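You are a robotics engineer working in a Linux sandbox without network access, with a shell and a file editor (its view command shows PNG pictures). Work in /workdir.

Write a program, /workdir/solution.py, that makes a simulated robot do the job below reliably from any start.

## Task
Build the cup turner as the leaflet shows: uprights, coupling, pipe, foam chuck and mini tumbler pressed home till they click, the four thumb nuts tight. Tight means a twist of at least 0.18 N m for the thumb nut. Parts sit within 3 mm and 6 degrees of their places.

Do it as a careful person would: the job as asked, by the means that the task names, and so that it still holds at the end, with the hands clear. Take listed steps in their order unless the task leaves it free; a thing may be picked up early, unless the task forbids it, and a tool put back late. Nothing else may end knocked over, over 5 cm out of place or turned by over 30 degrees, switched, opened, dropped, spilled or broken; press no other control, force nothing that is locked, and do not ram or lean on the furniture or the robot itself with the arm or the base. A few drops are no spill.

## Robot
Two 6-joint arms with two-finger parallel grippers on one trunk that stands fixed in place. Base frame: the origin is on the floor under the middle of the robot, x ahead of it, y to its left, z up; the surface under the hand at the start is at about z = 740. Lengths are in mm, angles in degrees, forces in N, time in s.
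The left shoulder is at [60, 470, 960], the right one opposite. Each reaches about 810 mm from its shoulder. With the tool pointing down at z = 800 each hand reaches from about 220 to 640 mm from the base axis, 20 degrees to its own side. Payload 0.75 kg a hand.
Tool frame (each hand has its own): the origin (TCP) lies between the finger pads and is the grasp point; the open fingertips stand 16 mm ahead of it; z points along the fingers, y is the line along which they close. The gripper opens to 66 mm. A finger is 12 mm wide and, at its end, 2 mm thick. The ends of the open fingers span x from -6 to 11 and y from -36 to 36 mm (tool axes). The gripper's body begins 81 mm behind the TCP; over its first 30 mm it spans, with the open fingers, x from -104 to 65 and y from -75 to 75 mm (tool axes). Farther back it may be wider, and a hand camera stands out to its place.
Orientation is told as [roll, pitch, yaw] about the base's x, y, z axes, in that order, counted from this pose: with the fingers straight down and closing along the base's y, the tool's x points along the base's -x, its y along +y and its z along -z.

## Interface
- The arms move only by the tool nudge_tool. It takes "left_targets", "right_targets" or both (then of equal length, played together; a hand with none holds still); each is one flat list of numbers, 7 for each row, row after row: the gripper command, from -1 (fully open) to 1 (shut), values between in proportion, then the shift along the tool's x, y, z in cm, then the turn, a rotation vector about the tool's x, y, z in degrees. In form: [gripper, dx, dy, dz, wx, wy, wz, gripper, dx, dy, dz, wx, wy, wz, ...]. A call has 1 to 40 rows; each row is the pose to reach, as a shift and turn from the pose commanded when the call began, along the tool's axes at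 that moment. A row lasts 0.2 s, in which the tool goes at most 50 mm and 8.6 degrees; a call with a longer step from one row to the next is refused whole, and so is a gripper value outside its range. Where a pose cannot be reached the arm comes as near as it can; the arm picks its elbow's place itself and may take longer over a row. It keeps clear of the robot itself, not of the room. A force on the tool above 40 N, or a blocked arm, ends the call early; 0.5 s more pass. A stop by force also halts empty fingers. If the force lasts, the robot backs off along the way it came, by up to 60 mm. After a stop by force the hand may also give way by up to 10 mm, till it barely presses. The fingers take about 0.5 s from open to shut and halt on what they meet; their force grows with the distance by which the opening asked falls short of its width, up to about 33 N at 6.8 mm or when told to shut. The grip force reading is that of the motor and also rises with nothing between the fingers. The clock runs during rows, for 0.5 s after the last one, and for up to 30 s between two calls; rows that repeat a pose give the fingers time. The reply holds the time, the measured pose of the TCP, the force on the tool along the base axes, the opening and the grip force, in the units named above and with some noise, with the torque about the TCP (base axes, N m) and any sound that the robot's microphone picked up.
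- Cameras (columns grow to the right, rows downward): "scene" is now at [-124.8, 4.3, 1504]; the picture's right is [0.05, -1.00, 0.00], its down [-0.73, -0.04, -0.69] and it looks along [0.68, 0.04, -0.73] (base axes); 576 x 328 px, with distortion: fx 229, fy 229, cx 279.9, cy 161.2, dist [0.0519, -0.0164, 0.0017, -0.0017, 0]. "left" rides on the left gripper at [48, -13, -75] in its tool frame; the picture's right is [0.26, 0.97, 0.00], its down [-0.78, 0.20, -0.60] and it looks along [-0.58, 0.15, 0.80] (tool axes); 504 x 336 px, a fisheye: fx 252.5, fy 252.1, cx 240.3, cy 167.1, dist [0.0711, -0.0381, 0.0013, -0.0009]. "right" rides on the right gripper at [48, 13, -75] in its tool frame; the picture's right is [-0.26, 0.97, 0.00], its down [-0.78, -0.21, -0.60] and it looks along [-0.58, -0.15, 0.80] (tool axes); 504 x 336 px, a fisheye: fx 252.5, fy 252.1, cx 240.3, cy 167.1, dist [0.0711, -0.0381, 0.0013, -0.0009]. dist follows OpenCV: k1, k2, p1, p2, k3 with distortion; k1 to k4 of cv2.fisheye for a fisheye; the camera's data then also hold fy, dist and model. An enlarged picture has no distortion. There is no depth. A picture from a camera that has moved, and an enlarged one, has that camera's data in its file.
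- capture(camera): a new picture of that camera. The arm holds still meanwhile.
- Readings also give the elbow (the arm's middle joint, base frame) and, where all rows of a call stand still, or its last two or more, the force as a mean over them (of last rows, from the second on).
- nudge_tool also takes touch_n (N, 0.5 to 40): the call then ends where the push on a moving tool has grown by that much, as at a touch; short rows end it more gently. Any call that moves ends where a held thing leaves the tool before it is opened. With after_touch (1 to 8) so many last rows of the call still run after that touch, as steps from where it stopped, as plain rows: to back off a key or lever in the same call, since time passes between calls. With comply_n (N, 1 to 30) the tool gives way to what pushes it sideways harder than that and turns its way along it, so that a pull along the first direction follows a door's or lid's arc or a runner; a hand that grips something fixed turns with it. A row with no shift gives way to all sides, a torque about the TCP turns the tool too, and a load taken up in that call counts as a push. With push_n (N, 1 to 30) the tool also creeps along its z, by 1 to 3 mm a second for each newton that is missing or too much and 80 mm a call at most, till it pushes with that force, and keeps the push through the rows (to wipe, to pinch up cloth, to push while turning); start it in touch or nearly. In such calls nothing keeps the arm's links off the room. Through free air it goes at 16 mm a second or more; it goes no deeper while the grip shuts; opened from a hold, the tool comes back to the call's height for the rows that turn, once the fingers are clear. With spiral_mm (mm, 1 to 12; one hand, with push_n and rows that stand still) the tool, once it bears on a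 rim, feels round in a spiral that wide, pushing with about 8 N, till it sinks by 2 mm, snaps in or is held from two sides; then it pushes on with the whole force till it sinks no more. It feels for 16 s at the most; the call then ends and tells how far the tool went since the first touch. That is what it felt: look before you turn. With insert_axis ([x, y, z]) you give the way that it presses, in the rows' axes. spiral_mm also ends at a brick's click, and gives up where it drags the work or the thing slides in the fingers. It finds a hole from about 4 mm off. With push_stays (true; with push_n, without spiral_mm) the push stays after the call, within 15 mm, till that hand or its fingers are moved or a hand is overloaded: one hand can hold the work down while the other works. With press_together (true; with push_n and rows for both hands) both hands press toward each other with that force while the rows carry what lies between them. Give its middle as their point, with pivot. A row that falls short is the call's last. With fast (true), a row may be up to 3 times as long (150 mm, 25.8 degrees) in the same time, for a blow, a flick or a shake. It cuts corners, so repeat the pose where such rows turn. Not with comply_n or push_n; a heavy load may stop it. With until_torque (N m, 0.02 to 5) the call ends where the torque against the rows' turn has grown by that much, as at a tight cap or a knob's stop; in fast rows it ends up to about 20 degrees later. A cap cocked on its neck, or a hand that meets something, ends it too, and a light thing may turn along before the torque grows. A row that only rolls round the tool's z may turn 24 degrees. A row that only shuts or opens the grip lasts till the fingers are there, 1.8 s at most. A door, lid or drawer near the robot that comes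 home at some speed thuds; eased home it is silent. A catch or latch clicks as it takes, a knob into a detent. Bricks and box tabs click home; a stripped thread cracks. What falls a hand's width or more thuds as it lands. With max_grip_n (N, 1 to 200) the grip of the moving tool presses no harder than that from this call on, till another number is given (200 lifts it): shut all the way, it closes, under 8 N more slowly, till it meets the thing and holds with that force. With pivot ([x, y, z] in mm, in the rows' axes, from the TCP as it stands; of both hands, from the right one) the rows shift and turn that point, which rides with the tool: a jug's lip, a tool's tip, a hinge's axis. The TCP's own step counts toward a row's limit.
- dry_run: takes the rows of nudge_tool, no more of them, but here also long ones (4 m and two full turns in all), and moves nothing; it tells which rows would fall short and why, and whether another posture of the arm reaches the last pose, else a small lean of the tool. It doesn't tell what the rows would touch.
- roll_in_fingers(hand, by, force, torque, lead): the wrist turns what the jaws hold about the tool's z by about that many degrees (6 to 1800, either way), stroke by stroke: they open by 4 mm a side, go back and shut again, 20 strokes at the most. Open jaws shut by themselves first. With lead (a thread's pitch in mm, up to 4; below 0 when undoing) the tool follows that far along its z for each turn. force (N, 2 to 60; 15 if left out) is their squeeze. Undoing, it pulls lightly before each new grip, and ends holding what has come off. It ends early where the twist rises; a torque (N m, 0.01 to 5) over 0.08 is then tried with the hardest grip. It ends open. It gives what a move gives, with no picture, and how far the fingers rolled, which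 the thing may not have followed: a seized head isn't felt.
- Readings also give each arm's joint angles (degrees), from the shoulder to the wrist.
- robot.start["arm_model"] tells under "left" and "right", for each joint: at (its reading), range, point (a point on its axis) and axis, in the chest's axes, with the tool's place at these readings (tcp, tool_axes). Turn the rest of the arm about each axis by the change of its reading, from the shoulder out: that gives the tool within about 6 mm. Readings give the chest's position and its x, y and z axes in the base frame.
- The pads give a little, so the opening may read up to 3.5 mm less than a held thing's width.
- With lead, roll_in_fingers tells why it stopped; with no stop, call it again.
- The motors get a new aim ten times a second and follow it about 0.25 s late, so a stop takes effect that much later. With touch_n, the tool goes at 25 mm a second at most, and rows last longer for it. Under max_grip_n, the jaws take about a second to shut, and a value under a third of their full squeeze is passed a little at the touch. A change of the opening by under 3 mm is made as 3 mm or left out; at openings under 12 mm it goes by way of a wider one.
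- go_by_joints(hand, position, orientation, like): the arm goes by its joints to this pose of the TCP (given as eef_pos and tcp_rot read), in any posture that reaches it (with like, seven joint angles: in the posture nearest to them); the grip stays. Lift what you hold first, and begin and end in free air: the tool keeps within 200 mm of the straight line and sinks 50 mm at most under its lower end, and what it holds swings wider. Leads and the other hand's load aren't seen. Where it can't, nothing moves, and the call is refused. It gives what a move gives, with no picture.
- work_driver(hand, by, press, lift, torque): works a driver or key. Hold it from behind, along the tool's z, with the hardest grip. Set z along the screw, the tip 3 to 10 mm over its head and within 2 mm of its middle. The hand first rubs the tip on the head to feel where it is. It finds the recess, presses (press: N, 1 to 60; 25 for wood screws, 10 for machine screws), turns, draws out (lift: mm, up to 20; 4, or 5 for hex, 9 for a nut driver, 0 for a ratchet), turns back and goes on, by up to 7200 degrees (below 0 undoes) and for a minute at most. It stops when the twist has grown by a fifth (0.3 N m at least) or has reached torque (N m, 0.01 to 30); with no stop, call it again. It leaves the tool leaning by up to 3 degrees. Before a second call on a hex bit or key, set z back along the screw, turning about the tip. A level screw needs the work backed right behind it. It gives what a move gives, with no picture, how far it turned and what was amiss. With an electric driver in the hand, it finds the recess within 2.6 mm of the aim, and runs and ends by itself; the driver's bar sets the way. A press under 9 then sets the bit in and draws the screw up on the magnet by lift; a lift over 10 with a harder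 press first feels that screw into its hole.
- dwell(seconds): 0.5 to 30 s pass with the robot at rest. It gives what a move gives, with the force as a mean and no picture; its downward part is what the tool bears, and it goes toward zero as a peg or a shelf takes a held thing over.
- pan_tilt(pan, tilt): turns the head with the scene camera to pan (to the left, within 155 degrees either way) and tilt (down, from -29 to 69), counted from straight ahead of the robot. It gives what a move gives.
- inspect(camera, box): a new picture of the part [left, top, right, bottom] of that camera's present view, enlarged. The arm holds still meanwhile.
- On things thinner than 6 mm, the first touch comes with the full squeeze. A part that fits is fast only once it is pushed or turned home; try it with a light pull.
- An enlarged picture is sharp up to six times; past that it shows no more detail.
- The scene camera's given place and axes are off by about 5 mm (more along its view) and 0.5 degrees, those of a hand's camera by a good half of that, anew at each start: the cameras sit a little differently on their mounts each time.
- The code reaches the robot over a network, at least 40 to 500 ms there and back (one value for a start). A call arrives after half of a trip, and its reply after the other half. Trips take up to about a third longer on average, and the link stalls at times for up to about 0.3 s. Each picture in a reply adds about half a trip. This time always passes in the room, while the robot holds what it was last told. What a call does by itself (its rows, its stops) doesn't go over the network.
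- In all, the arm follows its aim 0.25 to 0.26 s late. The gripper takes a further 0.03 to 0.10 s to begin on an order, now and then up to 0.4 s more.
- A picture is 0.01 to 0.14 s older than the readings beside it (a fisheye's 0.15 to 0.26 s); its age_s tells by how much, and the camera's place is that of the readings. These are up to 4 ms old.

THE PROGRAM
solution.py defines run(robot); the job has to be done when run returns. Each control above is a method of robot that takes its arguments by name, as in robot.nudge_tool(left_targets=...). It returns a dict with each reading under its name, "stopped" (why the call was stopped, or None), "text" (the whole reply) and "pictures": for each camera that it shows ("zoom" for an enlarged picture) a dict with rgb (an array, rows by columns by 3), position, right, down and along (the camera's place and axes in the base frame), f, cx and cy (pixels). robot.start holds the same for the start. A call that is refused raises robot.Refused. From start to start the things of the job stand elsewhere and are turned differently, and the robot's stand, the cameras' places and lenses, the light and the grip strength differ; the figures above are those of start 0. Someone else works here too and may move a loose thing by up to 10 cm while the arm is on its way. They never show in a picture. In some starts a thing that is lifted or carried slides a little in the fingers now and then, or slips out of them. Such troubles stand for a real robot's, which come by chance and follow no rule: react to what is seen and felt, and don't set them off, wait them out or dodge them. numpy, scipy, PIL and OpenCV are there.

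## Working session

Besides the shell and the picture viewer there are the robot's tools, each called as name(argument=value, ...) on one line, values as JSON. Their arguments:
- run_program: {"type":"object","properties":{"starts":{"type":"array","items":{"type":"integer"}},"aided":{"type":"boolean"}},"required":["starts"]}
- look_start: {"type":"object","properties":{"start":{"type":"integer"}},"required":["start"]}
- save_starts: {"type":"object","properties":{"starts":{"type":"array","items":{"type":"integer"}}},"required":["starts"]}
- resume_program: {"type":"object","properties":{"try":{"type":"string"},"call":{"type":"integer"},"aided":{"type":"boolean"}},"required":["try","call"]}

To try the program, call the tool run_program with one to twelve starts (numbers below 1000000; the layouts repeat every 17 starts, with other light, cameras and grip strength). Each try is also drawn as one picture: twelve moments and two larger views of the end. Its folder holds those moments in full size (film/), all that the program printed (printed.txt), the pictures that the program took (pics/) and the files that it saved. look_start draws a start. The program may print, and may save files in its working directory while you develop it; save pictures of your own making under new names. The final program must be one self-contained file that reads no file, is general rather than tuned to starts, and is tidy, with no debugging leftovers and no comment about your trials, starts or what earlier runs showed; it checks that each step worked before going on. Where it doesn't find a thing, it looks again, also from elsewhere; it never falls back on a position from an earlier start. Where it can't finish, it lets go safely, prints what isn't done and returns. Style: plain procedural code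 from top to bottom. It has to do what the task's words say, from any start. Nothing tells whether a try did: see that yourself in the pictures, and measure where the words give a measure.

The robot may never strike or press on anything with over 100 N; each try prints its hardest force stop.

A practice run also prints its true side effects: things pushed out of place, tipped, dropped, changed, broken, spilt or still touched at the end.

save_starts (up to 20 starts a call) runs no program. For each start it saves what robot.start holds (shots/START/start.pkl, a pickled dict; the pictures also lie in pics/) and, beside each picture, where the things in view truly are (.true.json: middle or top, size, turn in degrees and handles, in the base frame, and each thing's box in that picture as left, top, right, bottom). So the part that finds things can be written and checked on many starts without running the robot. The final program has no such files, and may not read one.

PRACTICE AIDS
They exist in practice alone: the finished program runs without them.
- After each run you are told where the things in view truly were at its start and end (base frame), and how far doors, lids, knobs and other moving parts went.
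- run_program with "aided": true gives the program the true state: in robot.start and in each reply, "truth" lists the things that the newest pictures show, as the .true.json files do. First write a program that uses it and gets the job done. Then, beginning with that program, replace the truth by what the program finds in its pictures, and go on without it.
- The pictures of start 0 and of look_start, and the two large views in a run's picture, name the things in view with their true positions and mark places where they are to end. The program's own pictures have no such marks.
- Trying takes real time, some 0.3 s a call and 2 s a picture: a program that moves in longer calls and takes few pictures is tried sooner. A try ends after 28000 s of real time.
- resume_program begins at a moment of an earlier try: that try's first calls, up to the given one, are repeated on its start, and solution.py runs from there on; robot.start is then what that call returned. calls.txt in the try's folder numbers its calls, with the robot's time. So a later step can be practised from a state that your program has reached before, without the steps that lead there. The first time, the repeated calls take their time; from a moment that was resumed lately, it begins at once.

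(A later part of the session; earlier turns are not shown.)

run_program(starts=[200,201,213,209,205,206,207,210])

```text
start 200: the program ran to its end; ended at 124 s after 40 calls; force stops 0; side effects: none; picture: runs/050_start200/film.png
truly, at the start (base frame, mm): turner base middle [591.0, 186.0, 753.0], turned 148.0 degrees; motor clamp middle [576.0, 550.0, 767.0], turned -40.0 degrees; thick washer middle [473.0, 541.0, 760.0], turned 90.0 degrees; thick washer middle [473.0, 487.0, 760.0], turned 90.0 degrees; pipe clamp middle [565.0, 468.0, 760.0], turned -90.0 degrees; thick washer middle [473.0, 433.0, 760.0], turned 90.0 degrees; thick washer middle [473.0, 379.0, 760.0], turned 90.0 degrees; gear motor middle [685.0, 391.0, 777.0], turned 179.0 degrees; drip pan middle [550.0, -158.0, 758.0], turned -89.0 degrees; cord peg middle [551.0, -264.0, 786.0], turned 91.0 degrees; cord peg middle [551.0, -300.0, 786.0], turned 91.0 degrees; motor upright middle [685.0, 540.0, 823.0], turned -90.0 degrees; thumb nut middle [473.0, -57.0, 748.0], turned 154.0 degrees; thumb nut middle [410.0, -157.0, 748.0], turned 0.0 degrees; pipe upright middle [685.0, 468.0, 816.0], turned -90.0 degrees; thumb nut middle [481.0, -236.0, 762.0], turned 91.0 degrees
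truly, at the end (base frame, mm): turner base middle [591.0, 186.0, 753.0], turned 148.0 degrees; motor clamp middle [576.0, 550.0, 767.0], turned -40.0 degrees; thick washer middle [473.0, 541.0, 760.0], turned 90.0 degrees; thick washer middle [473.0, 487.0, 760.0], turned 90.0 degrees; pipe clamp middle [565.0, 468.0, 760.0], turned -90.0 degrees; thick washer middle [473.0, 433.0, 760.0], turned 90.0 degrees; thick washer middle [473.0, 379.0, 760.0], turned 90.0 degrees; gear motor middle [685.0, 391.0, 777.0], turned 179.0 degrees; drip pan middle [550.0, -158.0, 758.0], turned -89.0 degrees; cord peg middle [551.0, -264.0, 786.0], turned 91.0 degrees; cord peg middle [551.0, -300.0, 786.0], turned 91.0 degrees; motor upright middle [685.0, 540.0, 823.0], turned -90.0 degrees; thumb nut middle [473.0, -57.0, 748.0], turned 154.0 degrees; thumb nut middle [410.0, -157.0, 748.0], turned 0.0 degrees; pipe upright middle [685.0, 468.0, 816.0], turned -90.0 degrees; thumb nut middle [481.0, -236.0, 762.0], turned 91.0 degrees
[40 115s] Traceback (most recent call last):
  File "/workdir/dev.py", line 102, in drive
    else: S.wake(robot); S.persist(S.survey,tries=4); save(S,0)
                         ~~~~~~~~~^^^^^^^^^^^^^^^^^^
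  File "/workdir/runs/050_start200/core_used.py", line 2287, in persist
    return step(*arguments)
  File "/workdir/runs/050_start200/core_used.py", line 2249, in survey
    survey_parts()
    ~~~~~~~~~~~~^^
  File "/workdir/dev.py", line 77, in g
    r=f(*a,**k); after(r,*a); return r
  File "/workdir/runs/050_start200/core_used.py", line 1335, in survey_parts
    fit = fit_near([aimed_at(view, part)], model, part["pose"], doubt_of((2, 2, 0.5), (0.5, 0.5, 2)))
  File "/workdir/dev.py", line 48, in fit_near
    show(S,view,[(m,f['pose'])],l+f"\n{e}"); dump(view,model=pack(S,m),T=T,doubt=d,fit=f,covers=[(pack(S,c),P,fr) for c,P,fr in view['covers']])
                                                                                                  ~~~~^^^^^
  File "/workdir/dev.py", line 31, in pack
    return next(([k] for k,v in S.MODELS.items() if v is m),None) and name(S,m) or [f is m for f in S.FINGERS].index(True)
                                                                                   ~~~~~~~~~~~~~~~~~~~~~~~~~~~~~~~~~^^^^^^
ValueError: True is not in list

END 40 114.6 owed 0 real 176 cpu 31

start 201: the program ran to its end; ended at 113 s after 40 calls; force stops 0; side effects: none; picture: runs/050_start201/film.png
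truly, at the start (base frame, mm): turner base middle [562.0, -108.0, 753.0], turned -90.0 degrees; motor clamp middle [457.0, 385.0, 764.0], turned -141.0 degrees; thick washer middle [373.0, 341.0, 760.0], turned 90.0 degrees; thick washer middle [373.0, 287.0, 760.0], turned 90.0 degrees; pipe clamp middle [318.0, 304.0, 750.0], turned -1.0 degrees; thick washer middle [373.0, 233.0, 760.0], turned 90.0 degrees; thick washer middle [373.0, 179.0, 760.0], turned 90.0 degrees; gear motor middle [585.0, 191.0, 777.0], turned 179.0 degrees; drip pan middle [462.0, -365.0, 758.0], turned -92.0 degrees; cord peg middle [458.0, -471.0, 786.0], turned 88.0 degrees; cord peg middle [457.0, -507.0, 786.0], turned 88.0 degrees; motor upright middle [644.0, 353.0, 823.0], turned 11.0 degrees; thumb nut middle [363.0, -287.0, 749.0], turned -59.0 degrees; thumb nut middle [392.0, -385.0, 762.0], turned 88.0 degrees; pipe upright middle [585.0, 268.0, 816.0], turned -90.0 degrees; thumb nut middle [372.0, -443.0, 758.0], turned -134.0 degrees
truly, at the end (base frame, mm): turner base middle [562.0, -108.0, 753.0], turned -90.0 degrees; motor clamp middle [457.0, 385.0, 764.0], turned -141.0 degrees; thick washer middle [373.0, 341.0, 760.0], turned 90.0 degrees; thick washer middle [373.0, 287.0, 760.0], turned 90.0 degrees; pipe clamp middle [318.0, 304.0, 750.0], turned -1.0 degrees; thick washer middle [373.0, 233.0, 760.0], turned 90.0 degrees; thick washer middle [373.0, 179.0, 760.0], turned 90.0 degrees; gear motor middle [585.0, 191.0, 777.0], turned 179.0 degrees; drip pan middle [462.0, -365.0, 758.0], turned -92.0 degrees; cord peg middle [458.0, -471.0, 786.0], turned 88.0 degrees; cord peg middle [457.0, -507.0, 786.0], turned 88.0 degrees; motor upright middle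 [644.0, 353.0, 823.0], turned 11.0 degrees; thumb nut middle [363.0, -287.0, 749.0], turned -59.0 degrees; thumb nut middle [392.0, -385.0, 762.0], turned 88.0 degrees; pipe upright middle [585.0, 268.0, 816.0], turned -90.0 degrees; thumb nut middle [372.0, -443.0, 758.0], turned -134.0 degrees
[40 105s] Traceback (most recent call last):
  File "/workdir/dev.py", line 102, in drive
    else: S.wake(robot); S.persist(S.survey,tries=4); save(S,0)
                         ~~~~~~~~~^^^^^^^^^^^^^^^^^^
  File "/workdir/runs/050_start201/core_used.py", line 2287, in persist
    return step(*arguments)
  File "/workdir/runs/050_start201/core_used.py", line 2249, in survey
    survey_parts()
    ~~~~~~~~~~~~^^
  File "/workdir/dev.py", line 77, in g
    r=f(*a,**k); after(r,*a); return r
  File "/workdir/runs/050_start201/core_used.py", line 1335, in survey_parts
    fit = fit_near([aimed_at(view, part)], model, part["pose"], doubt_of((2, 2, 0.5), (0.5, 0.5, 2)))
  File "/workdir/dev.py", line 48, in fit_near
    show(S,view,[(m,f['pose'])],l+f"\n{e}"); dump(view,model=pack(S,m),T=T,doubt=d,fit=f,covers=[(pack(S,c),P,fr) for c,P,fr in view['covers']])
                                                                                                  ~~~~^^^^^
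  File "/workdir/dev.py", line 31, in pack
    return next(([k] for k,v in S.MODELS.items() if v is m),None) and name(S,m) or [f is m for f in S.FINGERS].index(True)
                                                                                   ~~~~~~~~~~~~~~~~~~~~~~~~~~~~~~~~~^^^^^^
ValueError: True is not in list

END 40 104.7 owed 0 real 168 cpu 32

start 213: the program ran to its end; ended at 105 s after 40 calls; force stops 0; side effects: none; picture: runs/050_start213/film.png
truly, at the start (base frame, mm): turner base middle [481.0, 89.0, 753.0], turned -15.0 degrees; motor clamp middle [428.0, 478.0, 764.0], turned -29.0 degrees; thick washer middle [323.0, 441.0, 760.0], turned 90.0 degrees; thick washer middle [323.0, 387.0, 760.0], turned 90.0 degrees; pipe clamp middle [415.0, 368.0, 760.0], turned -90.0 degrees; thick washer middle [323.0, 333.0, 760.0], turned 90.0 degrees; thick washer middle [323.0, 279.0, 760.0], turned 90.0 degrees; gear motor middle [535.0, 291.0, 777.0], turned 179.0 degrees; drip pan middle [424.0, -253.0, 758.0], turned -94.0 degrees; cord peg middle [416.0, -358.0, 786.0], turned 86.0 degrees; cord peg middle [414.0, -394.0, 786.0], turned 86.0 degrees; motor upright middle [535.0, 440.0, 823.0], turned -90.0 degrees; thumb nut middle [317.0, -182.0, 751.0], turned -63.0 degrees; thumb nut middle [313.0, -269.0, 753.0], turned 61.0 degrees; pipe upright middle [535.0, 368.0, 816.0], turned -90.0 degrees; thumb nut middle [303.0, -352.0, 754.0], turned -15.0 degrees
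truly, at the end (base frame, mm): turner base middle [481.0, 89.0, 753.0], turned -15.0 degrees; motor clamp middle [428.0, 478.0, 764.0], turned -29.0 degrees; thick washer middle [323.0, 441.0, 760.0], turned 90.0 degrees; thick washer middle [323.0, 387.0, 760.0], turned 90.0 degrees; pipe clamp middle [415.0, 368.0, 760.0], turned -90.0 degrees; thick washer middle [323.0, 333.0, 760.0], turned 90.0 degrees; thick washer middle [323.0, 279.0, 760.0], turned 90.0 degrees; gear motor middle [535.0, 291.0, 777.0], turned 179.0 degrees; drip pan middle [424.0, -253.0, 758.0], turned -94.0 degrees; cord peg middle [416.0, -358.0, 786.0], turned 86.0 degrees; cord peg middle [414.0, -394.0, 786.0], turned 86.0 degrees; motor upright middle [535.0, 440.0, 823.0], turned -90.0 degrees; thumb nut middle [317.0, -182.0, 751.0], turned -63.0 degrees; thumb nut middle [313.0, -269.0, 753.0], turned 61.0 degrees; pipe upright middle [535.0, 368.0, 816.0], turned -90.0 degrees; thumb nut middle [303.0, -352.0, 754.0], turned -15.0 degrees
[40 96s] Traceback (most recent call last):
  File "/workdir/dev.py", line 102, in drive
    else: S.wake(robot); S.persist(S.survey,tries=4); save(S,0)
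                         ~~~~~~~~~^^^^^^^^^^^^^^^^^^
  File "/workdir/runs/050_start213/core_used.py", line 2287, in persist
    return step(*arguments)
  File "/workdir/runs/050_start213/core_used.py", line 2249, in survey
    survey_parts()
    ~~~~~~~~~~~~^^
  File "/workdir/dev.py", line 77, in g
    r=f(*a,**k); after(r,*a); return r
  File "/workdir/runs/050_start213/core_used.py", line 1335, in survey_parts
    fit = fit_near([aimed_at(view, part)], model, part["pose"], doubt_of((2, 2, 0.5), (0.5, 0.5, 2)))
  File "/workdir/dev.py", line 48, in fit_near
    show(S,view,[(m,f['pose'])],l+f"\n{e}"); dump(view,model=pack(S,m),T=T,doubt=d,fit=f,covers=[(pack(S,c),P,fr) for c,P,fr in view['covers']])
                                                                                                  ~~~~^^^^^
  File "/workdir/dev.py", line 31, in pack
    return next(([k] for k,v in S.MODELS.items() if v is m),None) and name(S,m) or [f is m for f in S.FINGERS].index(True)
                                                                                   ~~~~~~~~~~~~~~~~~~~~~~~~~~~~~~~~~^^^^^^
ValueError: True is not in list

END 40 95.9 owed 0 real 177 cpu 35

start 209: the program ran to its end; ended at 106 s after 40 calls; force stops 0; side effects: none; picture: runs/050_start209/film.png
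truly, at the start (base frame, mm): turner base middle [532.0, 120.0, 753.0], turned -91.0 degrees; motor clamp middle [536.0, 542.0, 767.0], turned -176.0 degrees; thick washer middle [423.0, 541.0, 760.0], turned 90.0 degrees; thick washer middle [423.0, 487.0, 760.0], turned 90.0 degrees; pipe clamp middle [515.0, 468.0, 760.0], turned -90.0 degrees; thick washer middle [423.0, 433.0, 760.0], turned 90.0 degrees; thick washer middle [423.0, 379.0, 760.0], turned 90.0 degrees; gear motor middle [635.0, 391.0, 777.0], turned 179.0 degrees; drip pan middle [504.0, -145.0, 758.0], turned -94.0 degrees; cord peg middle [497.0, -251.0, 786.0], turned 86.0 degrees; cord peg middle [495.0, -286.0, 786.0], turned 86.0 degrees; motor upright middle [635.0, 540.0, 823.0], turned -90.0 degrees; thumb nut middle [411.0, -100.0, 757.0], turned -148.0 degrees; thumb nut middle [432.0, -163.0, 762.0], turned 86.0 degrees; pipe upright middle [635.0, 468.0, 816.0], turned -90.0 degrees; thumb nut middle [455.0, -316.0, 749.0], turned -82.0 degrees
truly, at the end (base frame, mm): turner base middle [532.0, 120.0, 753.0], turned -91.0 degrees; motor clamp middle [536.0, 542.0, 767.0], turned -176.0 degrees; thick washer middle [423.0, 541.0, 760.0], turned 90.0 degrees; thick washer middle [423.0, 487.0, 760.0], turned 90.0 degrees; pipe clamp middle [515.0, 468.0, 760.0], turned -90.0 degrees; thick washer middle [423.0, 433.0, 760.0], turned 90.0 degrees; thick washer middle [423.0, 379.0, 760.0], turned 90.0 degrees; gear motor middle [635.0, 391.0, 777.0], turned 179.0 degrees; drip pan middle [504.0, -145.0, 758.0], turned -94.0 degrees; cord peg middle [497.0, -251.0, 786.0], turned 86.0 degrees; cord peg middle [495.0, -286.0, 786.0], turned 86.0 degrees; motor upright middle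 [635.0, 540.0, 823.0], turned -90.0 degrees; thumb nut middle [411.0, -100.0, 757.0], turned -148.0 degrees; thumb nut middle [432.0, -163.0, 762.0], turned 86.0 degrees; pipe upright middle [635.0, 468.0, 816.0], turned -90.0 degrees; thumb nut middle [455.0, -316.0, 749.0], turned -82.0 degrees
[40 97s] Traceback (most recent call last):
  File "/workdir/dev.py", line 102, in drive
    else: S.wake(robot); S.persist(S.survey,tries=4); save(S,0)
                         ~~~~~~~~~^^^^^^^^^^^^^^^^^^
  File "/workdir/runs/050_start209/core_used.py", line 2287, in persist
    return step(*arguments)
  File "/workdir/runs/050_start209/core_used.py", line 2249, in survey
    survey_parts()
    ~~~~~~~~~~~~^^
  File "/workdir/dev.py", line 77, in g
    r=f(*a,**k); after(r,*a); return r
  File "/workdir/runs/050_start209/core_used.py", line 1335, in survey_parts
    fit = fit_near([aimed_at(view, part)], model, part["pose"], doubt_of((2, 2, 0.5), (0.5, 0.5, 2)))
  File "/workdir/dev.py", line 48, in fit_near
    show(S,view,[(m,f['pose'])],l+f"\n{e}"); dump(view,model=pack(S,m),T=T,doubt=d,fit=f,covers=[(pack(S,c),P,fr) for c,P,fr in view['covers']])
                                                                                                  ~~~~^^^^^
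  File "/workdir/dev.py", line 31, in pack
    return next(([k] for k,v in S.MODELS.items() if v is m),None) and name(S,m) or [f is m for f in S.FINGERS].index(True)
                                                                                   ~~~~~~~~~~~~~~~~~~~~~~~~~~~~~~~~~^^^^^^
ValueError: True is not in list

END 40 97.0 owed 0 real 169 cpu 34

start 205: the program ran to its end; ended at 111 s after 41 calls; force stops 0; side effects: none; picture: runs/050_start205/film.png
truly, at the start (base frame, mm): turner base middle [459.0, 58.0, 753.0], turned 15.0 degrees; motor clamp middle [415.0, 490.0, 767.0], turned -90.0 degrees; thick washer middle [323.0, 491.0, 760.0], turned 90.0 degrees; thick washer middle [323.0, 437.0, 760.0], turned 90.0 degrees; pipe clamp middle [415.0, 418.0, 760.0], turned -90.0 degrees; thick washer middle [323.0, 383.0, 760.0], turned 90.0 degrees; thick washer middle [323.0, 329.0, 760.0], turned 90.0 degrees; gear motor middle [535.0, 341.0, 777.0], turned 179.0 degrees; drip pan middle [387.0, -209.0, 758.0], turned -87.0 degrees; cord peg middle [393.0, -315.0, 786.0], turned 93.0 degrees; cord peg middle [396.0, -351.0, 786.0], turned 93.0 degrees; motor upright middle [535.0, 490.0, 823.0], turned -90.0 degrees; thumb nut middle [309.0, -161.0, 757.0], turned 130.0 degrees; thumb nut middle [307.0, -220.0, 757.0], turned -91.0 degrees; pipe upright middle [535.0, 418.0, 816.0], turned -90.0 degrees; thumb nut middle [322.0, -290.0, 762.0], turned 93.0 degrees
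truly, at the end (base frame, mm): turner base middle [459.0, 58.0, 753.0], turned 15.0 degrees; motor clamp middle [415.0, 490.0, 767.0], turned -90.0 degrees; thick washer middle [323.0, 491.0, 760.0], turned 90.0 degrees; thick washer middle [323.0, 437.0, 760.0], turned 90.0 degrees; pipe clamp middle [415.0, 418.0, 760.0], turned -90.0 degrees; thick washer middle [323.0, 383.0, 760.0], turned 90.0 degrees; thick washer middle [323.0, 329.0, 760.0], turned 90.0 degrees; gear motor middle [535.0, 341.0, 777.0], turned 179.0 degrees; drip pan middle [387.0, -209.0, 758.0], turned -87.0 degrees; cord peg middle [393.0, -315.0, 786.0], turned 93.0 degrees; cord peg middle [396.0, -351.0, 786.0], turned 93.0 degrees; motor upright middle [535.0, 490.0, 823.0], turned -90.0 degrees; thumb nut middle [309.0, -161.0, 757.0], turned 130.0 degrees; thumb nut middle [307.0, -220.0, 757.0], turned -91.0 degrees; pipe upright middle [535.0, 418.0, 816.0], turned -90.0 degrees; thumb nut middle [322.0, -290.0, 762.0], turned 93.0 degrees
[41 102s] Traceback (most recent call last):
  File "/workdir/dev.py", line 102, in drive
    else: S.wake(robot); S.persist(S.survey,tries=4); save(S,0)
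                         ~~~~~~~~~^^^^^^^^^^^^^^^^^^
  File "/workdir/runs/050_start205/core_used.py", line 2287, in persist
    return step(*arguments)
  File "/workdir/runs/050_start205/core_used.py", line 2249, in survey
    survey_parts()
    ~~~~~~~~~~~~^^
  File "/workdir/dev.py", line 77, in g
    r=f(*a,**k); after(r,*a); return r
  File "/workdir/runs/050_start205/core_used.py", line 1335, in survey_parts
    fit = fit_near([aimed_at(view, part)], model, part["pose"], doubt_of((2, 2, 0.5), (0.5, 0.5, 2)))
  File "/workdir/dev.py", line 48, in fit_near
    show(S,view,[(m,f['pose'])],l+f"\n{e}"); dump(view,model=pack(S,m),T=T,doubt=d,fit=f,covers=[(pack(S,c),P,fr) for c,P,fr in view['covers']])
                                                                                                  ~~~~^^^^^
  File "/workdir/dev.py", line 31, in pack
    return next(([k] for k,v in S.MODELS.items() if v is m),None) and name(S,m) or [f is m for f in S.FINGERS].index(True)
                                                                                   ~~~~~~~~~~~~~~~~~~~~~~~~~~~~~~~~~^^^^^^
ValueError: True is not in list

END 41 101.7 owed 0 real 170 cpu 35

start 206: the program ran to its end; ended at 115 s after 41 calls; force stops 0; side effects: none; picture: runs/050_start206/film.png
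truly, at the start (base frame, mm): turner base middle [455.0, 74.0, 753.0], turned 14.0 degrees; motor clamp middle [393.0, 483.0, 767.0], turned -86.0 degrees; thick washer middle [302.0, 478.0, 760.0], turned 94.0 degrees; thick washer middle [305.0, 424.0, 760.0], turned 94.0 degrees; pipe clamp middle [398.0, 412.0, 760.0], turned -86.0 degrees; thick washer middle [309.0, 370.0, 760.0], turned 94.0 degrees; thick washer middle [313.0, 316.0, 760.0], turned 94.0 degrees; gear motor middle [524.0, 343.0, 777.0], turned -177.0 degrees; drip pan middle [397.0, -200.0, 758.0], turned -90.0 degrees; cord peg middle [397.0, -306.0, 786.0], turned 90.0 degrees; cord peg middle [397.0, -342.0, 786.0], turned 90.0 degrees; motor upright middle [513.0, 492.0, 823.0], turned -86.0 degrees; thumb nut middle [327.0, -169.0, 762.0], turned 90.0 degrees; thumb nut middle [335.0, -234.0, 759.0], turned -80.0 degrees; pipe upright middle [518.0, 420.0, 816.0], turned -86.0 degrees; thumb nut middle [327.0, -277.0, 762.0], turned 90.0 degrees
truly, at the end (base frame, mm): turner base middle [455.0, 74.0, 753.0], turned 14.0 degrees; motor clamp middle [393.0, 483.0, 767.0], turned -86.0 degrees; thick washer middle [302.0, 478.0, 760.0], turned 94.0 degrees; thick washer middle [305.0, 424.0, 760.0], turned 94.0 degrees; pipe clamp middle [398.0, 412.0, 760.0], turned -86.0 degrees; thick washer middle [309.0, 370.0, 760.0], turned 94.0 degrees; thick washer middle [313.0, 316.0, 760.0], turned 94.0 degrees; gear motor middle [524.0, 343.0, 777.0], turned -177.0 degrees; drip pan middle [397.0, -200.0, 758.0], turned -90.0 degrees; cord peg middle [397.0, -306.0, 786.0], turned 90.0 degrees; cord peg middle [397.0, -342.0, 786.0], turned 90.0 degrees; motor upright middle [513.0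, 492.0, 823.0], turned -86.0 degrees; thumb nut middle [327.0, -169.0, 762.0], turned 90.0 degrees; thumb nut middle [335.0, -234.0, 759.0], turned -80.0 degrees; pipe upright middle [518.0, 420.0, 816.0], turned -86.0 degrees; thumb nut middle [327.0, -277.0, 762.0], turned 90.0 degrees
[41 106s] Traceback (most recent call last):
  File "/workdir/dev.py", line 102, in drive
    else: S.wake(robot); S.persist(S.survey,tries=4); save(S,0)
                         ~~~~~~~~~^^^^^^^^^^^^^^^^^^
  File "/workdir/runs/050_start206/core_used.py", line 2287, in persist
    return step(*arguments)
  File "/workdir/runs/050_start206/core_used.py", line 2249, in survey
    survey_parts()
    ~~~~~~~~~~~~^^
  File "/workdir/dev.py", line 77, in g
    r=f(*a,**k); after(r,*a); return r
  File "/workdir/runs/050_start206/core_used.py", line 1335, in survey_parts
    fit = fit_near([aimed_at(view, part)], model, part["pose"], doubt_of((2, 2, 0.5), (0.5, 0.5, 2)))
  File "/workdir/dev.py", line 48, in fit_near
    show(S,view,[(m,f['pose'])],l+f"\n{e}"); dump(view,model=pack(S,m),T=T,doubt=d,fit=f,covers=[(pack(S,c),P,fr) for c,P,fr in view['covers']])
                                                                                                  ~~~~^^^^^
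  File "/workdir/dev.py", line 31, in pack
    return next(([k] for k,v in S.MODELS.items() if v is m),None) and name(S,m) or [f is m for f in S.FINGERS].index(True)
                                                                                   ~~~~~~~~~~~~~~~~~~~~~~~~~~~~~~~~~^^^^^^
ValueError: True is not in list

END 41 106.1 owed 0 real 179 cpu 32

start 207: the program ran to its end; ended at 90 s after 39 calls; force stops 0; side effects: none; picture: runs/050_start207/film.png
truly, at the start (base frame, mm): turner base middle [449.0, -3.0, 753.0], turned -13.0 degrees; motor clamp middle [415.0, 440.0, 767.0], turned -90.0 degrees; thick washer middle [323.0, 441.0, 760.0], turned 90.0 degrees; thick washer middle [323.0, 387.0, 760.0], turned 90.0 degrees; pipe clamp middle [418.0, 389.0, 760.0], turned -96.0 degrees; thick washer middle [323.0, 333.0, 760.0], turned 90.0 degrees; thick washer middle [323.0, 279.0, 760.0], turned 90.0 degrees; gear motor middle [535.0, 291.0, 777.0], turned 179.0 degrees; drip pan middle [397.0, -265.0, 758.0], turned -91.0 degrees; cord peg middle [395.0, -371.0, 786.0], turned 89.0 degrees; cord peg middle [394.0, -407.0, 786.0], turned 89.0 degrees; motor upright middle [535.0, 440.0, 823.0], turned -90.0 degrees; thumb nut middle [328.0, -232.0, 762.0], turned 89.0 degrees; thumb nut middle [327.0, -286.0, 762.0], turned 89.0 degrees; pipe upright middle [535.0, 368.0, 816.0], turned -90.0 degrees; thumb nut middle [342.0, -374.0, 757.0], turned -37.0 degrees
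truly, at the end (base frame, mm): turner base middle [449.0, -3.0, 753.0], turned -13.0 degrees; motor clamp middle [415.0, 440.0, 767.0], turned -90.0 degrees; thick washer middle [323.0, 441.0, 760.0], turned 90.0 degrees; thick washer middle [323.0, 387.0, 760.0], turned 90.0 degrees; pipe clamp middle [418.0, 389.0, 760.0], turned -96.0 degrees; thick washer middle [323.0, 333.0, 760.0], turned 90.0 degrees; thick washer middle [323.0, 279.0, 760.0], turned 90.0 degrees; gear motor middle [535.0, 291.0, 777.0], turned 179.0 degrees; drip pan middle [397.0, -265.0, 758.0], turned -91.0 degrees; cord peg middle [395.0, -371.0, 786.0], turned 89.0 degrees; cord peg middle [394.0, -407.0, 786.0], turned 89.0 degrees; motor upright middle [535.0, 440.0, 823.0], turned -90.0 degrees; thumb nut middle [328.0, -232.0, 762.0], turned 89.0 degrees; thumb nut middle [327.0, -286.0, 762.0], turned 89.0 degrees; pipe upright middle [535.0, 368.0, 816.0], turned -90.0 degrees; thumb nut middle [342.0, -374.0, 757.0], turned -37.0 degrees
[39 82s] Traceback (most recent call last):
  File "/workdir/dev.py", line 102, in drive
    else: S.wake(robot); S.persist(S.survey,tries=4); save(S,0)
                         ~~~~~~~~~^^^^^^^^^^^^^^^^^^
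  File "/workdir/runs/050_start207/core_used.py", line 2287, in persist
    return step(*arguments)
  File "/workdir/runs/050_start207/core_used.py", line 2249, in survey
    survey_parts()
    ~~~~~~~~~~~~^^
  File "/workdir/dev.py", line 77, in g
    r=f(*a,**k); after(r,*a); return r
  File "/workdir/runs/050_start207/core_used.py", line 1335, in survey_parts
    fit = fit_near([aimed_at(view, part)], model, part["pose"], doubt_of((2, 2, 0.5), (0.5, 0.5, 2)))
  File "/workdir/dev.py", line 48, in fit_near
    show(S,view,[(m,f['pose'])],l+f"\n{e}"); dump(view,model=pack(S,m),T=T,doubt=d,fit=f,covers=[(pack(S,c),P,fr) for c,P,fr in view['covers']])
                                                                                                  ~~~~^^^^^
  File "/workdir/dev.py", line 31, in pack
    return next(([k] for k,v in S.MODELS.items() if v is m),None) and name(S,m) or [f is m for f in S.FINGERS].index(True)
                                                                                   ~~~~~~~~~~~~~~~~~~~~~~~~~~~~~~~~~^^^^^^
ValueError: True is not in list

END 39 82.2 owed 0 real 149 cpu 31

start 210: the program ran to its end; ended at 93 s after 39 calls; force stops 0; side effects: none; picture: runs/050_start210/film.png
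truly, at the start (base frame, mm): turner base middle [462.0, 27.0, 753.0], turned -154.0 degrees; motor clamp middle [414.0, 476.0, 767.0], turned -112.0 degrees; thick washer middle [322.0, 450.0, 760.0], turned 89.0 degrees; thick washer middle [321.0, 396.0, 760.0], turned 89.0 degrees; pipe clamp middle [413.0, 375.0, 760.0], turned -91.0 degrees; thick washer middle [320.0, 342.0, 760.0], turned 89.0 degrees; thick washer middle [320.0, 288.0, 760.0], turned 89.0 degrees; gear motor middle [532.0, 297.0, 777.0], turned 178.0 degrees; drip pan middle [422.0, -249.0, 758.0], turned -101.0 degrees; cord peg middle [403.0, -353.0, 786.0], turned 79.0 degrees; cord peg middle [396.0, -389.0, 786.0], turned 79.0 degrees; motor upright middle [534.0, 446.0, 823.0], turned -91.0 degrees; thumb nut middle [373.0, -182.0, 757.0], turned 52.0 degrees; thumb nut middle [353.0, -243.0, 758.0], turned -169.0 degrees; pipe upright middle [533.0, 374.0, 816.0], turned -91.0 degrees; thumb nut middle [361.0, -346.0, 757.0], turned -19.0 degrees
truly, at the end (base frame, mm): turner base middle [462.0, 27.0, 753.0], turned -154.0 degrees; motor clamp middle [414.0, 476.0, 767.0], turned -112.0 degrees; thick washer middle [322.0, 450.0, 760.0], turned 89.0 degrees; thick washer middle [321.0, 396.0, 760.0], turned 89.0 degrees; pipe clamp middle [413.0, 375.0, 760.0], turned -91.0 degrees; thick washer middle [320.0, 342.0, 760.0], turned 89.0 degrees; thick washer middle [320.0, 288.0, 760.0], turned 89.0 degrees; gear motor middle [532.0, 297.0, 777.0], turned 178.0 degrees; drip pan middle [422.0, -249.0, 758.0], turned -101.0 degrees; cord peg middle [403.0, -353.0, 786.0], turned 79.0 degrees; cord peg middle [396.0, -389.0, 786.0], turned 79.0 degrees; motor upright middle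 [534.0, 446.0, 823.0], turned -91.0 degrees; thumb nut middle [373.0, -182.0, 757.0], turned 52.0 degrees; thumb nut middle [353.0, -243.0, 758.0], turned -169.0 degrees; pipe upright middle [533.0, 374.0, 816.0], turned -91.0 degrees; thumb nut middle [361.0, -346.0, 757.0], turned -19.0 degrees
[39 85s] Traceback (most recent call last):
  File "/workdir/dev.py", line 102, in drive
    else: S.wake(robot); S.persist(S.survey,tries=4); save(S,0)
                         ~~~~~~~~~^^^^^^^^^^^^^^^^^^
  File "/workdir/runs/050_start210/core_used.py", line 2287, in persist
    return step(*arguments)
  File "/workdir/runs/050_start210/core_used.py", line 2249, in survey
    survey_parts()
    ~~~~~~~~~~~~^^
  File "/workdir/dev.py", line 77, in g
    r=f(*a,**k); after(r,*a); return r
  File "/workdir/runs/050_start210/core_used.py", line 1335, in survey_parts
    fit = fit_near([aimed_at(view, part)], model, part["pose"], doubt_of((2, 2, 0.5), (0.5, 0.5, 2)))
  File "/workdir/dev.py", line 48, in fit_near
    show(S,view,[(m,f['pose'])],l+f"\n{e}"); dump(view,model=pack(S,m),T=T,doubt=d,fit=f,covers=[(pack(S,c),P,fr) for c,P,fr in view['covers']])
                                                                                                  ~~~~^^^^^
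  File "/workdir/dev.py", line 31, in pack
    return next(([k] for k,v in S.MODELS.items() if v is m),None) and name(S,m) or [f is m for f in S.FINGERS].index(True)
                                                                                   ~~~~~~~~~~~~~~~~~~~~~~~~~~~~~~~~~^^^^^^
ValueError: True is not in list

END 39 84.7 owed 0 real 161 cpu 33
```

```bash
cd /workdir; cat dev.py; cat tools/mk.sh; cat build.sh
```

```text
"""development helpers: logging of pictures and fits"""
import os; os.environ['OMP_NUM_THREADS']=os.environ['OPENBLAS_NUM_THREADS']='1'
import sys,time,pickle,importlib.util,shutil; sys.path[:0]=['/workdir/tools']
import numpy as np,cv2,viz
cv2.setNumThreads(1); np.set_printoptions(suppress=True,linewidth=170,precision=1)
def load():
    shutil.copy('/workdir/core.py','core_used.py')
    sp=importlib.util.spec_from_file_location('core','core_used.py'); S=importlib.util.module_from_spec(sp); sp.loader.exec_module(S); return S
LOG=open('log.txt','w',buffering=1) if '/runs/' in os.getcwd() and not os.path.exists('log.txt') else sys.stdout; T0=time.time(); st=dict(calls=0,t=0,n=0,truth={},last=None)
def log(*a): print(f"[{st['calls']} {st['t']:.0f}s]",*a,file=LOG)
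class Spy:
    def __init__(s,r): s.r=r; s.start=r.start; s.Refused=r.Refused
    def __getattr__(s,n):
        def f(**k):
            t=time.time(); r=getattr(s.r,n)(**k); st['real_'+n]=st.get('real_'+n,0)+time.time()-t; st['n_'+n]=st.get('n_'+n,0)+1; st['calls']+=1; st['t']=r.get('t',st['t']) or st['t']
            if 'truth' in r and n in('capture','inspect'): st['truth']=r['truth']
            if n not in('capture','inspect'):
                st['last']=r
                extra=[l for l in r['text'].split('\n') if l and not l.startswith(('t:','left_','right_','chest','head','left joints allow','right joints allow','stops so far'))]
                if extra or r['stopped']: log('  >>',n,r['stopped'],extra,*([(h,r[h+'_eef_pos'],r[h+'_force'],r[h+'_gripper_width']) for h in ('left','right') if h+'_targets' in k] if r['stopped'] else ()))
                if st['t']>st.get('cap',2700): raise RuntimeError('time cap')
            return r
        return f
def show(S,view,items,label):
    st['n']+=1; os.makedirs('ov',exist_ok=True)
    cv2.imwrite(f"ov/{st['n']:03d}.jpg",viz.overlay(S,view,items,1,f"{st['n']} {label}"),[1,92])
def name(S,m): return next((k for k,v in S.MODELS.items() if v is m),'group')
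def pack(S,m):
    if m is S.PALM: return 'PALM'
    if 'members' in m: return [(pack(S,c),T) for c,T in m['members']]
    return next(([k] for k,v in S.MODELS.items() if v is m),None) and name(S,m) or [f is m for f in S.FINGERS].index(True)
def unpack(S,p): return S.PALM if p=='PALM' else S.group([(unpack(S,c),T) for c,T in p]) if isinstance(p,list) else S.MODELS[p] if isinstance(p,str) else S.FINGERS[p]
def truth_of(kind):
    key={'washer':'thick washer','motor':'gear motor','coupling':'brass coupling','pipe':'turner pipe','base':'turner base','group':'turner base','tumbler':'mini tumbler'}.get(kind,kind)
    return [(t['centre'],t.get('yaw'),t.get('tilt')) for t in st['truth'] or [] if t['name']==key]
def watch(S,keep=True):
    fn,se=S.fit_near,S.search
    def dump(view,**k):
        if keep: pickle.dump(dict(pic=dict(rgb=view['raw'],f=view['f'],cx=view['centre'][0],cy=view['centre'][1]),camera=view['camera'],name=view['name'],tools={h:(S.tool_pose(h),S.arms[h]['opening']) for h in S.HANDS},**k),open(f"ov/{st['n']:03d}.pkl",'wb'))
    pr=S.prepare; S.prepare=lambda p,c:dict(pr(p,c),raw=p['rgb'])
    def fit_near(views,m,T,d):
        t0=time.process_time(); f=fn(views,m,T,d); e=S.step_between(T,f['pose'],m['middle']); nm=name(S,m)
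        if nm=='group': nm=name(S,m['members'][0][0]).replace('group','fingers')+'+'
        tr=truth_of(nm); mid=S.apply(f['pose'],m['middle'])
        extra=('TRUE',min(tr,key=lambda t:S.norm(mid-t[0])),mid) if tr and 'members' not in m else ()
        for view in views:
            l=f"{nm} {view['name']} sc {f['score']:.2f} su {f['surprise']:.0f}"
            show(S,view,[(m,f['pose'])],l+f"\n{e}"); dump(view,model=pack(S,m),T=T,doubt=d,fit=f,covers=[(pack(S,c),P,fr) for c,P,fr in view['covers']])
        log(f"  #{st['n']}",nm,'+'.join(v['name'] for v in views),f"sc {f['score']:.2f} su {f['surprise']:.0f}",e,*extra,'%.1fs'%(time.process_time()-t0)); return f
    def search(view,th,spot,reach,*fits):
        t=time.process_time(); f=se(view,th,spot,reach,*fits); m=S.model_of(th); l=f"search {th['kind']} {view['name']} sc {f['score']:.2f} su {f['surprise']:.0f} ov {f.get('overlap',0):.2f}"
        show(S,view,[(m,f['pose'])] if 'pose' in f else [],l); log(f"  #{st['n']}",l,*( (S.apply(f['pose'],m['middle']),'up',f['pose'][2,:3].round(2).tolist()) if 'pose' in f else ()),'%.1fs'%(time.process_time()-t))
        dump(view,kind=th['kind'],index=[t is th for t in S.world['things']].index(True),spot=spot,reach=reach,fit=f,world={k:v for k,v in S.world.items() if k not in('robot','lenses')},arms=S.arms); return f
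    S.fit_near,S.search=fit_near,search
def replay(S,fn):
    d=pickle.load(open(fn,'rb')); d['view']=dict(S.prepare(d['pic'],d['camera']),name=d['name'])
    if 'model' in d: d['model']=unpack(S,d['model']); d['view']['covers']=[(unpack(S,c),P,fr) for c,P,fr in d['covers']]
    return d
def save(S,tag):
    w={k:v for k,v in S.world.items() if k!='robot'}; pickle.dump((w,S.arms,st['calls']),open(f'state_{tag}.pkl','wb')); log('SAVED',tag,'real %.0f cpu %.0f'%(time.time()-T0,time.process_time()),{k:round(v) for k,v in st.items() if k[:5]=='real_' or k[:2]=='n_'})
def restore(S,robot,fn):
    w,a,st['calls']=pickle.load(open(fn,'rb')); S.world.update({'unfound':[],**w},robot=robot); S.arms.update(a)
def use(S,g): g.update({k:v for k,v in vars(S).items() if not k.startswith('__')})
def note(S,h,tag,*a):
    A=S.arms[h]; r=st['last']; log(tag,'tcp',S.tool_pose(h)[:3,3],'F',A['force'],'M',np.round(r[h+'_wrist_torque'],2).tolist(),'w',A['opening'],'g',A['squeeze'],*a)
def trace(S):
    pl,se,tr=S.plan,S.settle,S.travel
    def plan(th,seat):
        t=time.process_time(); r=pl(th,seat); h,g,p,T=r
        log('PLAN',th['kind'],h,'w',g['width'],'firm' if g['firm'] else '','seat' if p is seat else 'air' if 'divide' in p else 'stop' if 'cost' in p else 'here','tcp',T[:3,3],'z',T[:3,2].round(2).tolist(),'x',T[:3,0].round(2).tolist(),'%.1fs'%(time.process_time()-t)); return r
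    def settle(h,T,p,*a):
        n=st['calls']; se(h,T,p,*a); log('  settle',st['calls']-n,S.step_between(T,S.tool_pose(h),p))
    S.plan,S.settle=plan,settle
    def wrap(n,after):
        f=getattr(S,n)
        def g(*a,**k):
            r=f(*a,**k); after(r,*a); return r
        setattr(S,n,g)
    wrap('set_opening',lambda r,h,w:w==0 and note(S,h,'  shut'))
    wrap('work_in',lambda r,h,*a:note(S,h,'  work_in left %.1f'%r))
    def pushed(r,h,path,lead,force,hp):
        log('  push n%d f%.0f'%(len(path),S.norm(force)),'miss',S.step_between(S.arm_poses(h,path[-1])[0],S.tool_pose(h),lead),'tcp',S.tool_pose(h)[:3,3],'F',S.arms[h]['force'],*(('help',S.tool_pose(hp)[:3,3],S.arms[hp]['force']) if hp else ()))
    wrap('push_through',pushed)
    wrap('roll',lambda r,h,by,w,*a:w==0 and log('  roll %.0f'%by,r,'j5 %.1f dq %.1f twist %.2f w %.1f'%(S.arms[h]['read'][5],(S.arms[h]['read']-S.arms[h]['aim'])[5],S.arms[h]['twist'],S.arms[h]['opening']),S.tool_pose(h)[:3,3]))
    wrap('regrip',lambda r,h,z:log('  regrip z %.1f want %.1f'%(S.tool_pose(h)[2,3],z)))
    wrap('back_out',lambda r,h,*a:note(S,h,'  back_out'))
    wrap('fit_held',lambda r,h,v:log('  held seen',r,S.to_vector(S.arms[h]['held']['in hand']@S.arms[h]['held']['grip']['tool'])))
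    wrap('hold_down',lambda r,h,*a:note(S,h,'  hold_down'))
    wrap('look_in_seat',lambda r,th,seat:log('  look_in_seat',r['sits'],'%.2f'%r['score'],S.to_vector(S.inverse(S.seated(th,seat))@r['pose'])))
    wrap('press_home',lambda r,seat:log('  press_home',seat['kind'],'owed',S.clicks_owed()))
    wrap('set_aside',lambda r,p:log('  set_aside',p['kind'],S.middle_of(p)))
    wrap('calibrate',lambda r:log('calibrated',{h:S.arms[h]['offsets'].round(1).tolist() for h in S.HANDS},'table %.1f front %.0f'%(S.world['table'],S.world['front'])))
    wrap('survey_parts',lambda r:log('surveyed',*['\n     %s %s up %s%s'%(t['kind'],S.middle_of(t).round(),t['pose'][2,:3].round(1),' LOST'*bool(t['lost'])) for t in S.world['things'] if t['pose'] is not None]))
    S.print=lambda *a:(log('PRINT',*a),print(f"[{st['calls']} {st['t']:.0f}s]",*a))
    wrap('station',lambda r,*a:log('station',r[:3,3],'base',S.the('base')['pose'][:3,3],round(S.heading(S.the('base')['pose']))))

def drive(S,robot,first=0,last=20,skip=True,state=None):
    """the program's run(), with saved states; a seat that fails is skipped"""
    import traceback
    try:
        if state: restore(S,robot,state); relink(S)
        else: S.wake(robot); S.persist(S.survey,tries=4); save(S,0)
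        for k in range(first,last):
            log('=== SEAT',k,S.SEATS[k]['kind'])
            try: S.persist(S.next_step,S.SEATS[k:],tries=8)
            except S.Setback as e:
                S.print('FAILED seat',k,S.SEATS[k]['kind'],e)
                if not skip or k in (3,4,5,11,12): break
                for step in (S.draw_back,S.put_away):
                    for h in S.HANDS:
                        with S.contextlib.suppress(S.Setback): step(h)
            save(S,k+1)
        for step in (S.draw_back,S.put_away,S.park):
            for h in S.HANDS: step(h)
    except Exception: S.print(traceback.format_exc())
    print('END',st['calls'],st['t'],'owed',S.clicks_owed(),'real %.0f cpu %.0f'%(time.time()-T0,time.process_time()))
def relink(S):
    for t in S.world['things']:
        if 'seat' in t: t['seat']=next(s for s in S.SEATS if s['kind']==t['seat']['kind'] and np.allclose(s['place'],t['seat']['place'],atol=3))
#!/bin/sh
# mk.sh 'args of drive' : writes a dev solution.py
cd /workdir; ./build.sh; cat > solution.py <<F
import sys; sys.path.insert(0,'/workdir'); import dev
def run(robot):
    S=dev.load(); dev.watch(S); dev.trace(S); dev.drive(S,dev.Spy(robot),$1)
F
#!/bin/sh
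cd /workdir; cat src/[a-z]_*.py > core.py
```

```bash
cd /workdir; wc -l src/*.py core.py; grep -n "pieces\"\]\[:1\]" -B12 -A12 src/*.py
```

```text
   112 src/a_head.py
   155 src/b_solids.py
   132 src/c_parts.py
   140 src/d_vision.py
   223 src/e_arms.py
   152 src/f_paths.py
   280 src/g_look.py
   174 src/h_survey.py
   206 src/i_grips.py
   216 src/j_handle.py
   119 src/k_base.py
   303 src/l_fit.py
   110 src/m_run.py
  2322 core.py
  4644 total
src/g_look.py-54-    return np.vstack([around(point, slack) for point in apply(T, model["corners"])])
src/g_look.py-55-
src/g_look.py-56-
src/g_look.py-57-def aimed_at(view, *targets):
src/g_look.py-58-    """The view with what may stand between the camera and its targets: the grippers and the other things, tubes as if solid."""
src/g_look.py-59-    covers = []
src/g_look.py-60-    for hand in HANDS:
src/g_look.py-61-        if hand == view["name"] or in_view(view, PALM, tool_pose(hand)) or in_view(view, FINGERS[0], tool_pose(hand)):
src/g_look.py-62-            covers += [(fingers(arms[hand]["opening"]), tool_pose(hand), 0.8)] + [(PALM, tool_pose(hand), 3)] * (hand != view["name"])
src/g_look.py-63-    for thing in world["things"]:
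src/g_look.py-64-        if thing["pose"] is not None and not any(thing is target for target in targets) and in_view(view, MODELS[thing["kind"]], thing["pose"]):
src/g_look.py-65-            model = MODELS[thing["kind"]]
src/g_look.py:66:            covers.append((dict(model, pieces=model["pieces"][:1]) if thing["kind"] in ("pipe", "tumbler") else model, thing["pose"], -0.9))
src/g_look.py-67-    return dict(view, covers=covers)
src/g_look.py-68-
src/g_look.py-69-
src/g_look.py-70-def in_view(view, model, T):
src/g_look.py-71-    pixels = project(view, apply(T, model["corners"]))
src/g_look.py-72-    return np.all(pixels.max(0) > 0) and np.all(pixels.min(0) < view["size"])
src/g_look.py-73-
src/g_look.py-74-
src/g_look.py-75-def shade_around(view, thing):
src/g_look.py-76-    """The table's shades in a ring round a thing."""
src/g_look.py-77-    ring = apply(thing["pose"], np.c_[arc((0, 0), 1, 0, 357, 120) * (MODELS[thing["kind"]]["high"][:2] * 1.2 + 30), np.zeros(120)])
src/g_look.py-78-    for model, place, _ in aimed_at(view)["covers"]:
```

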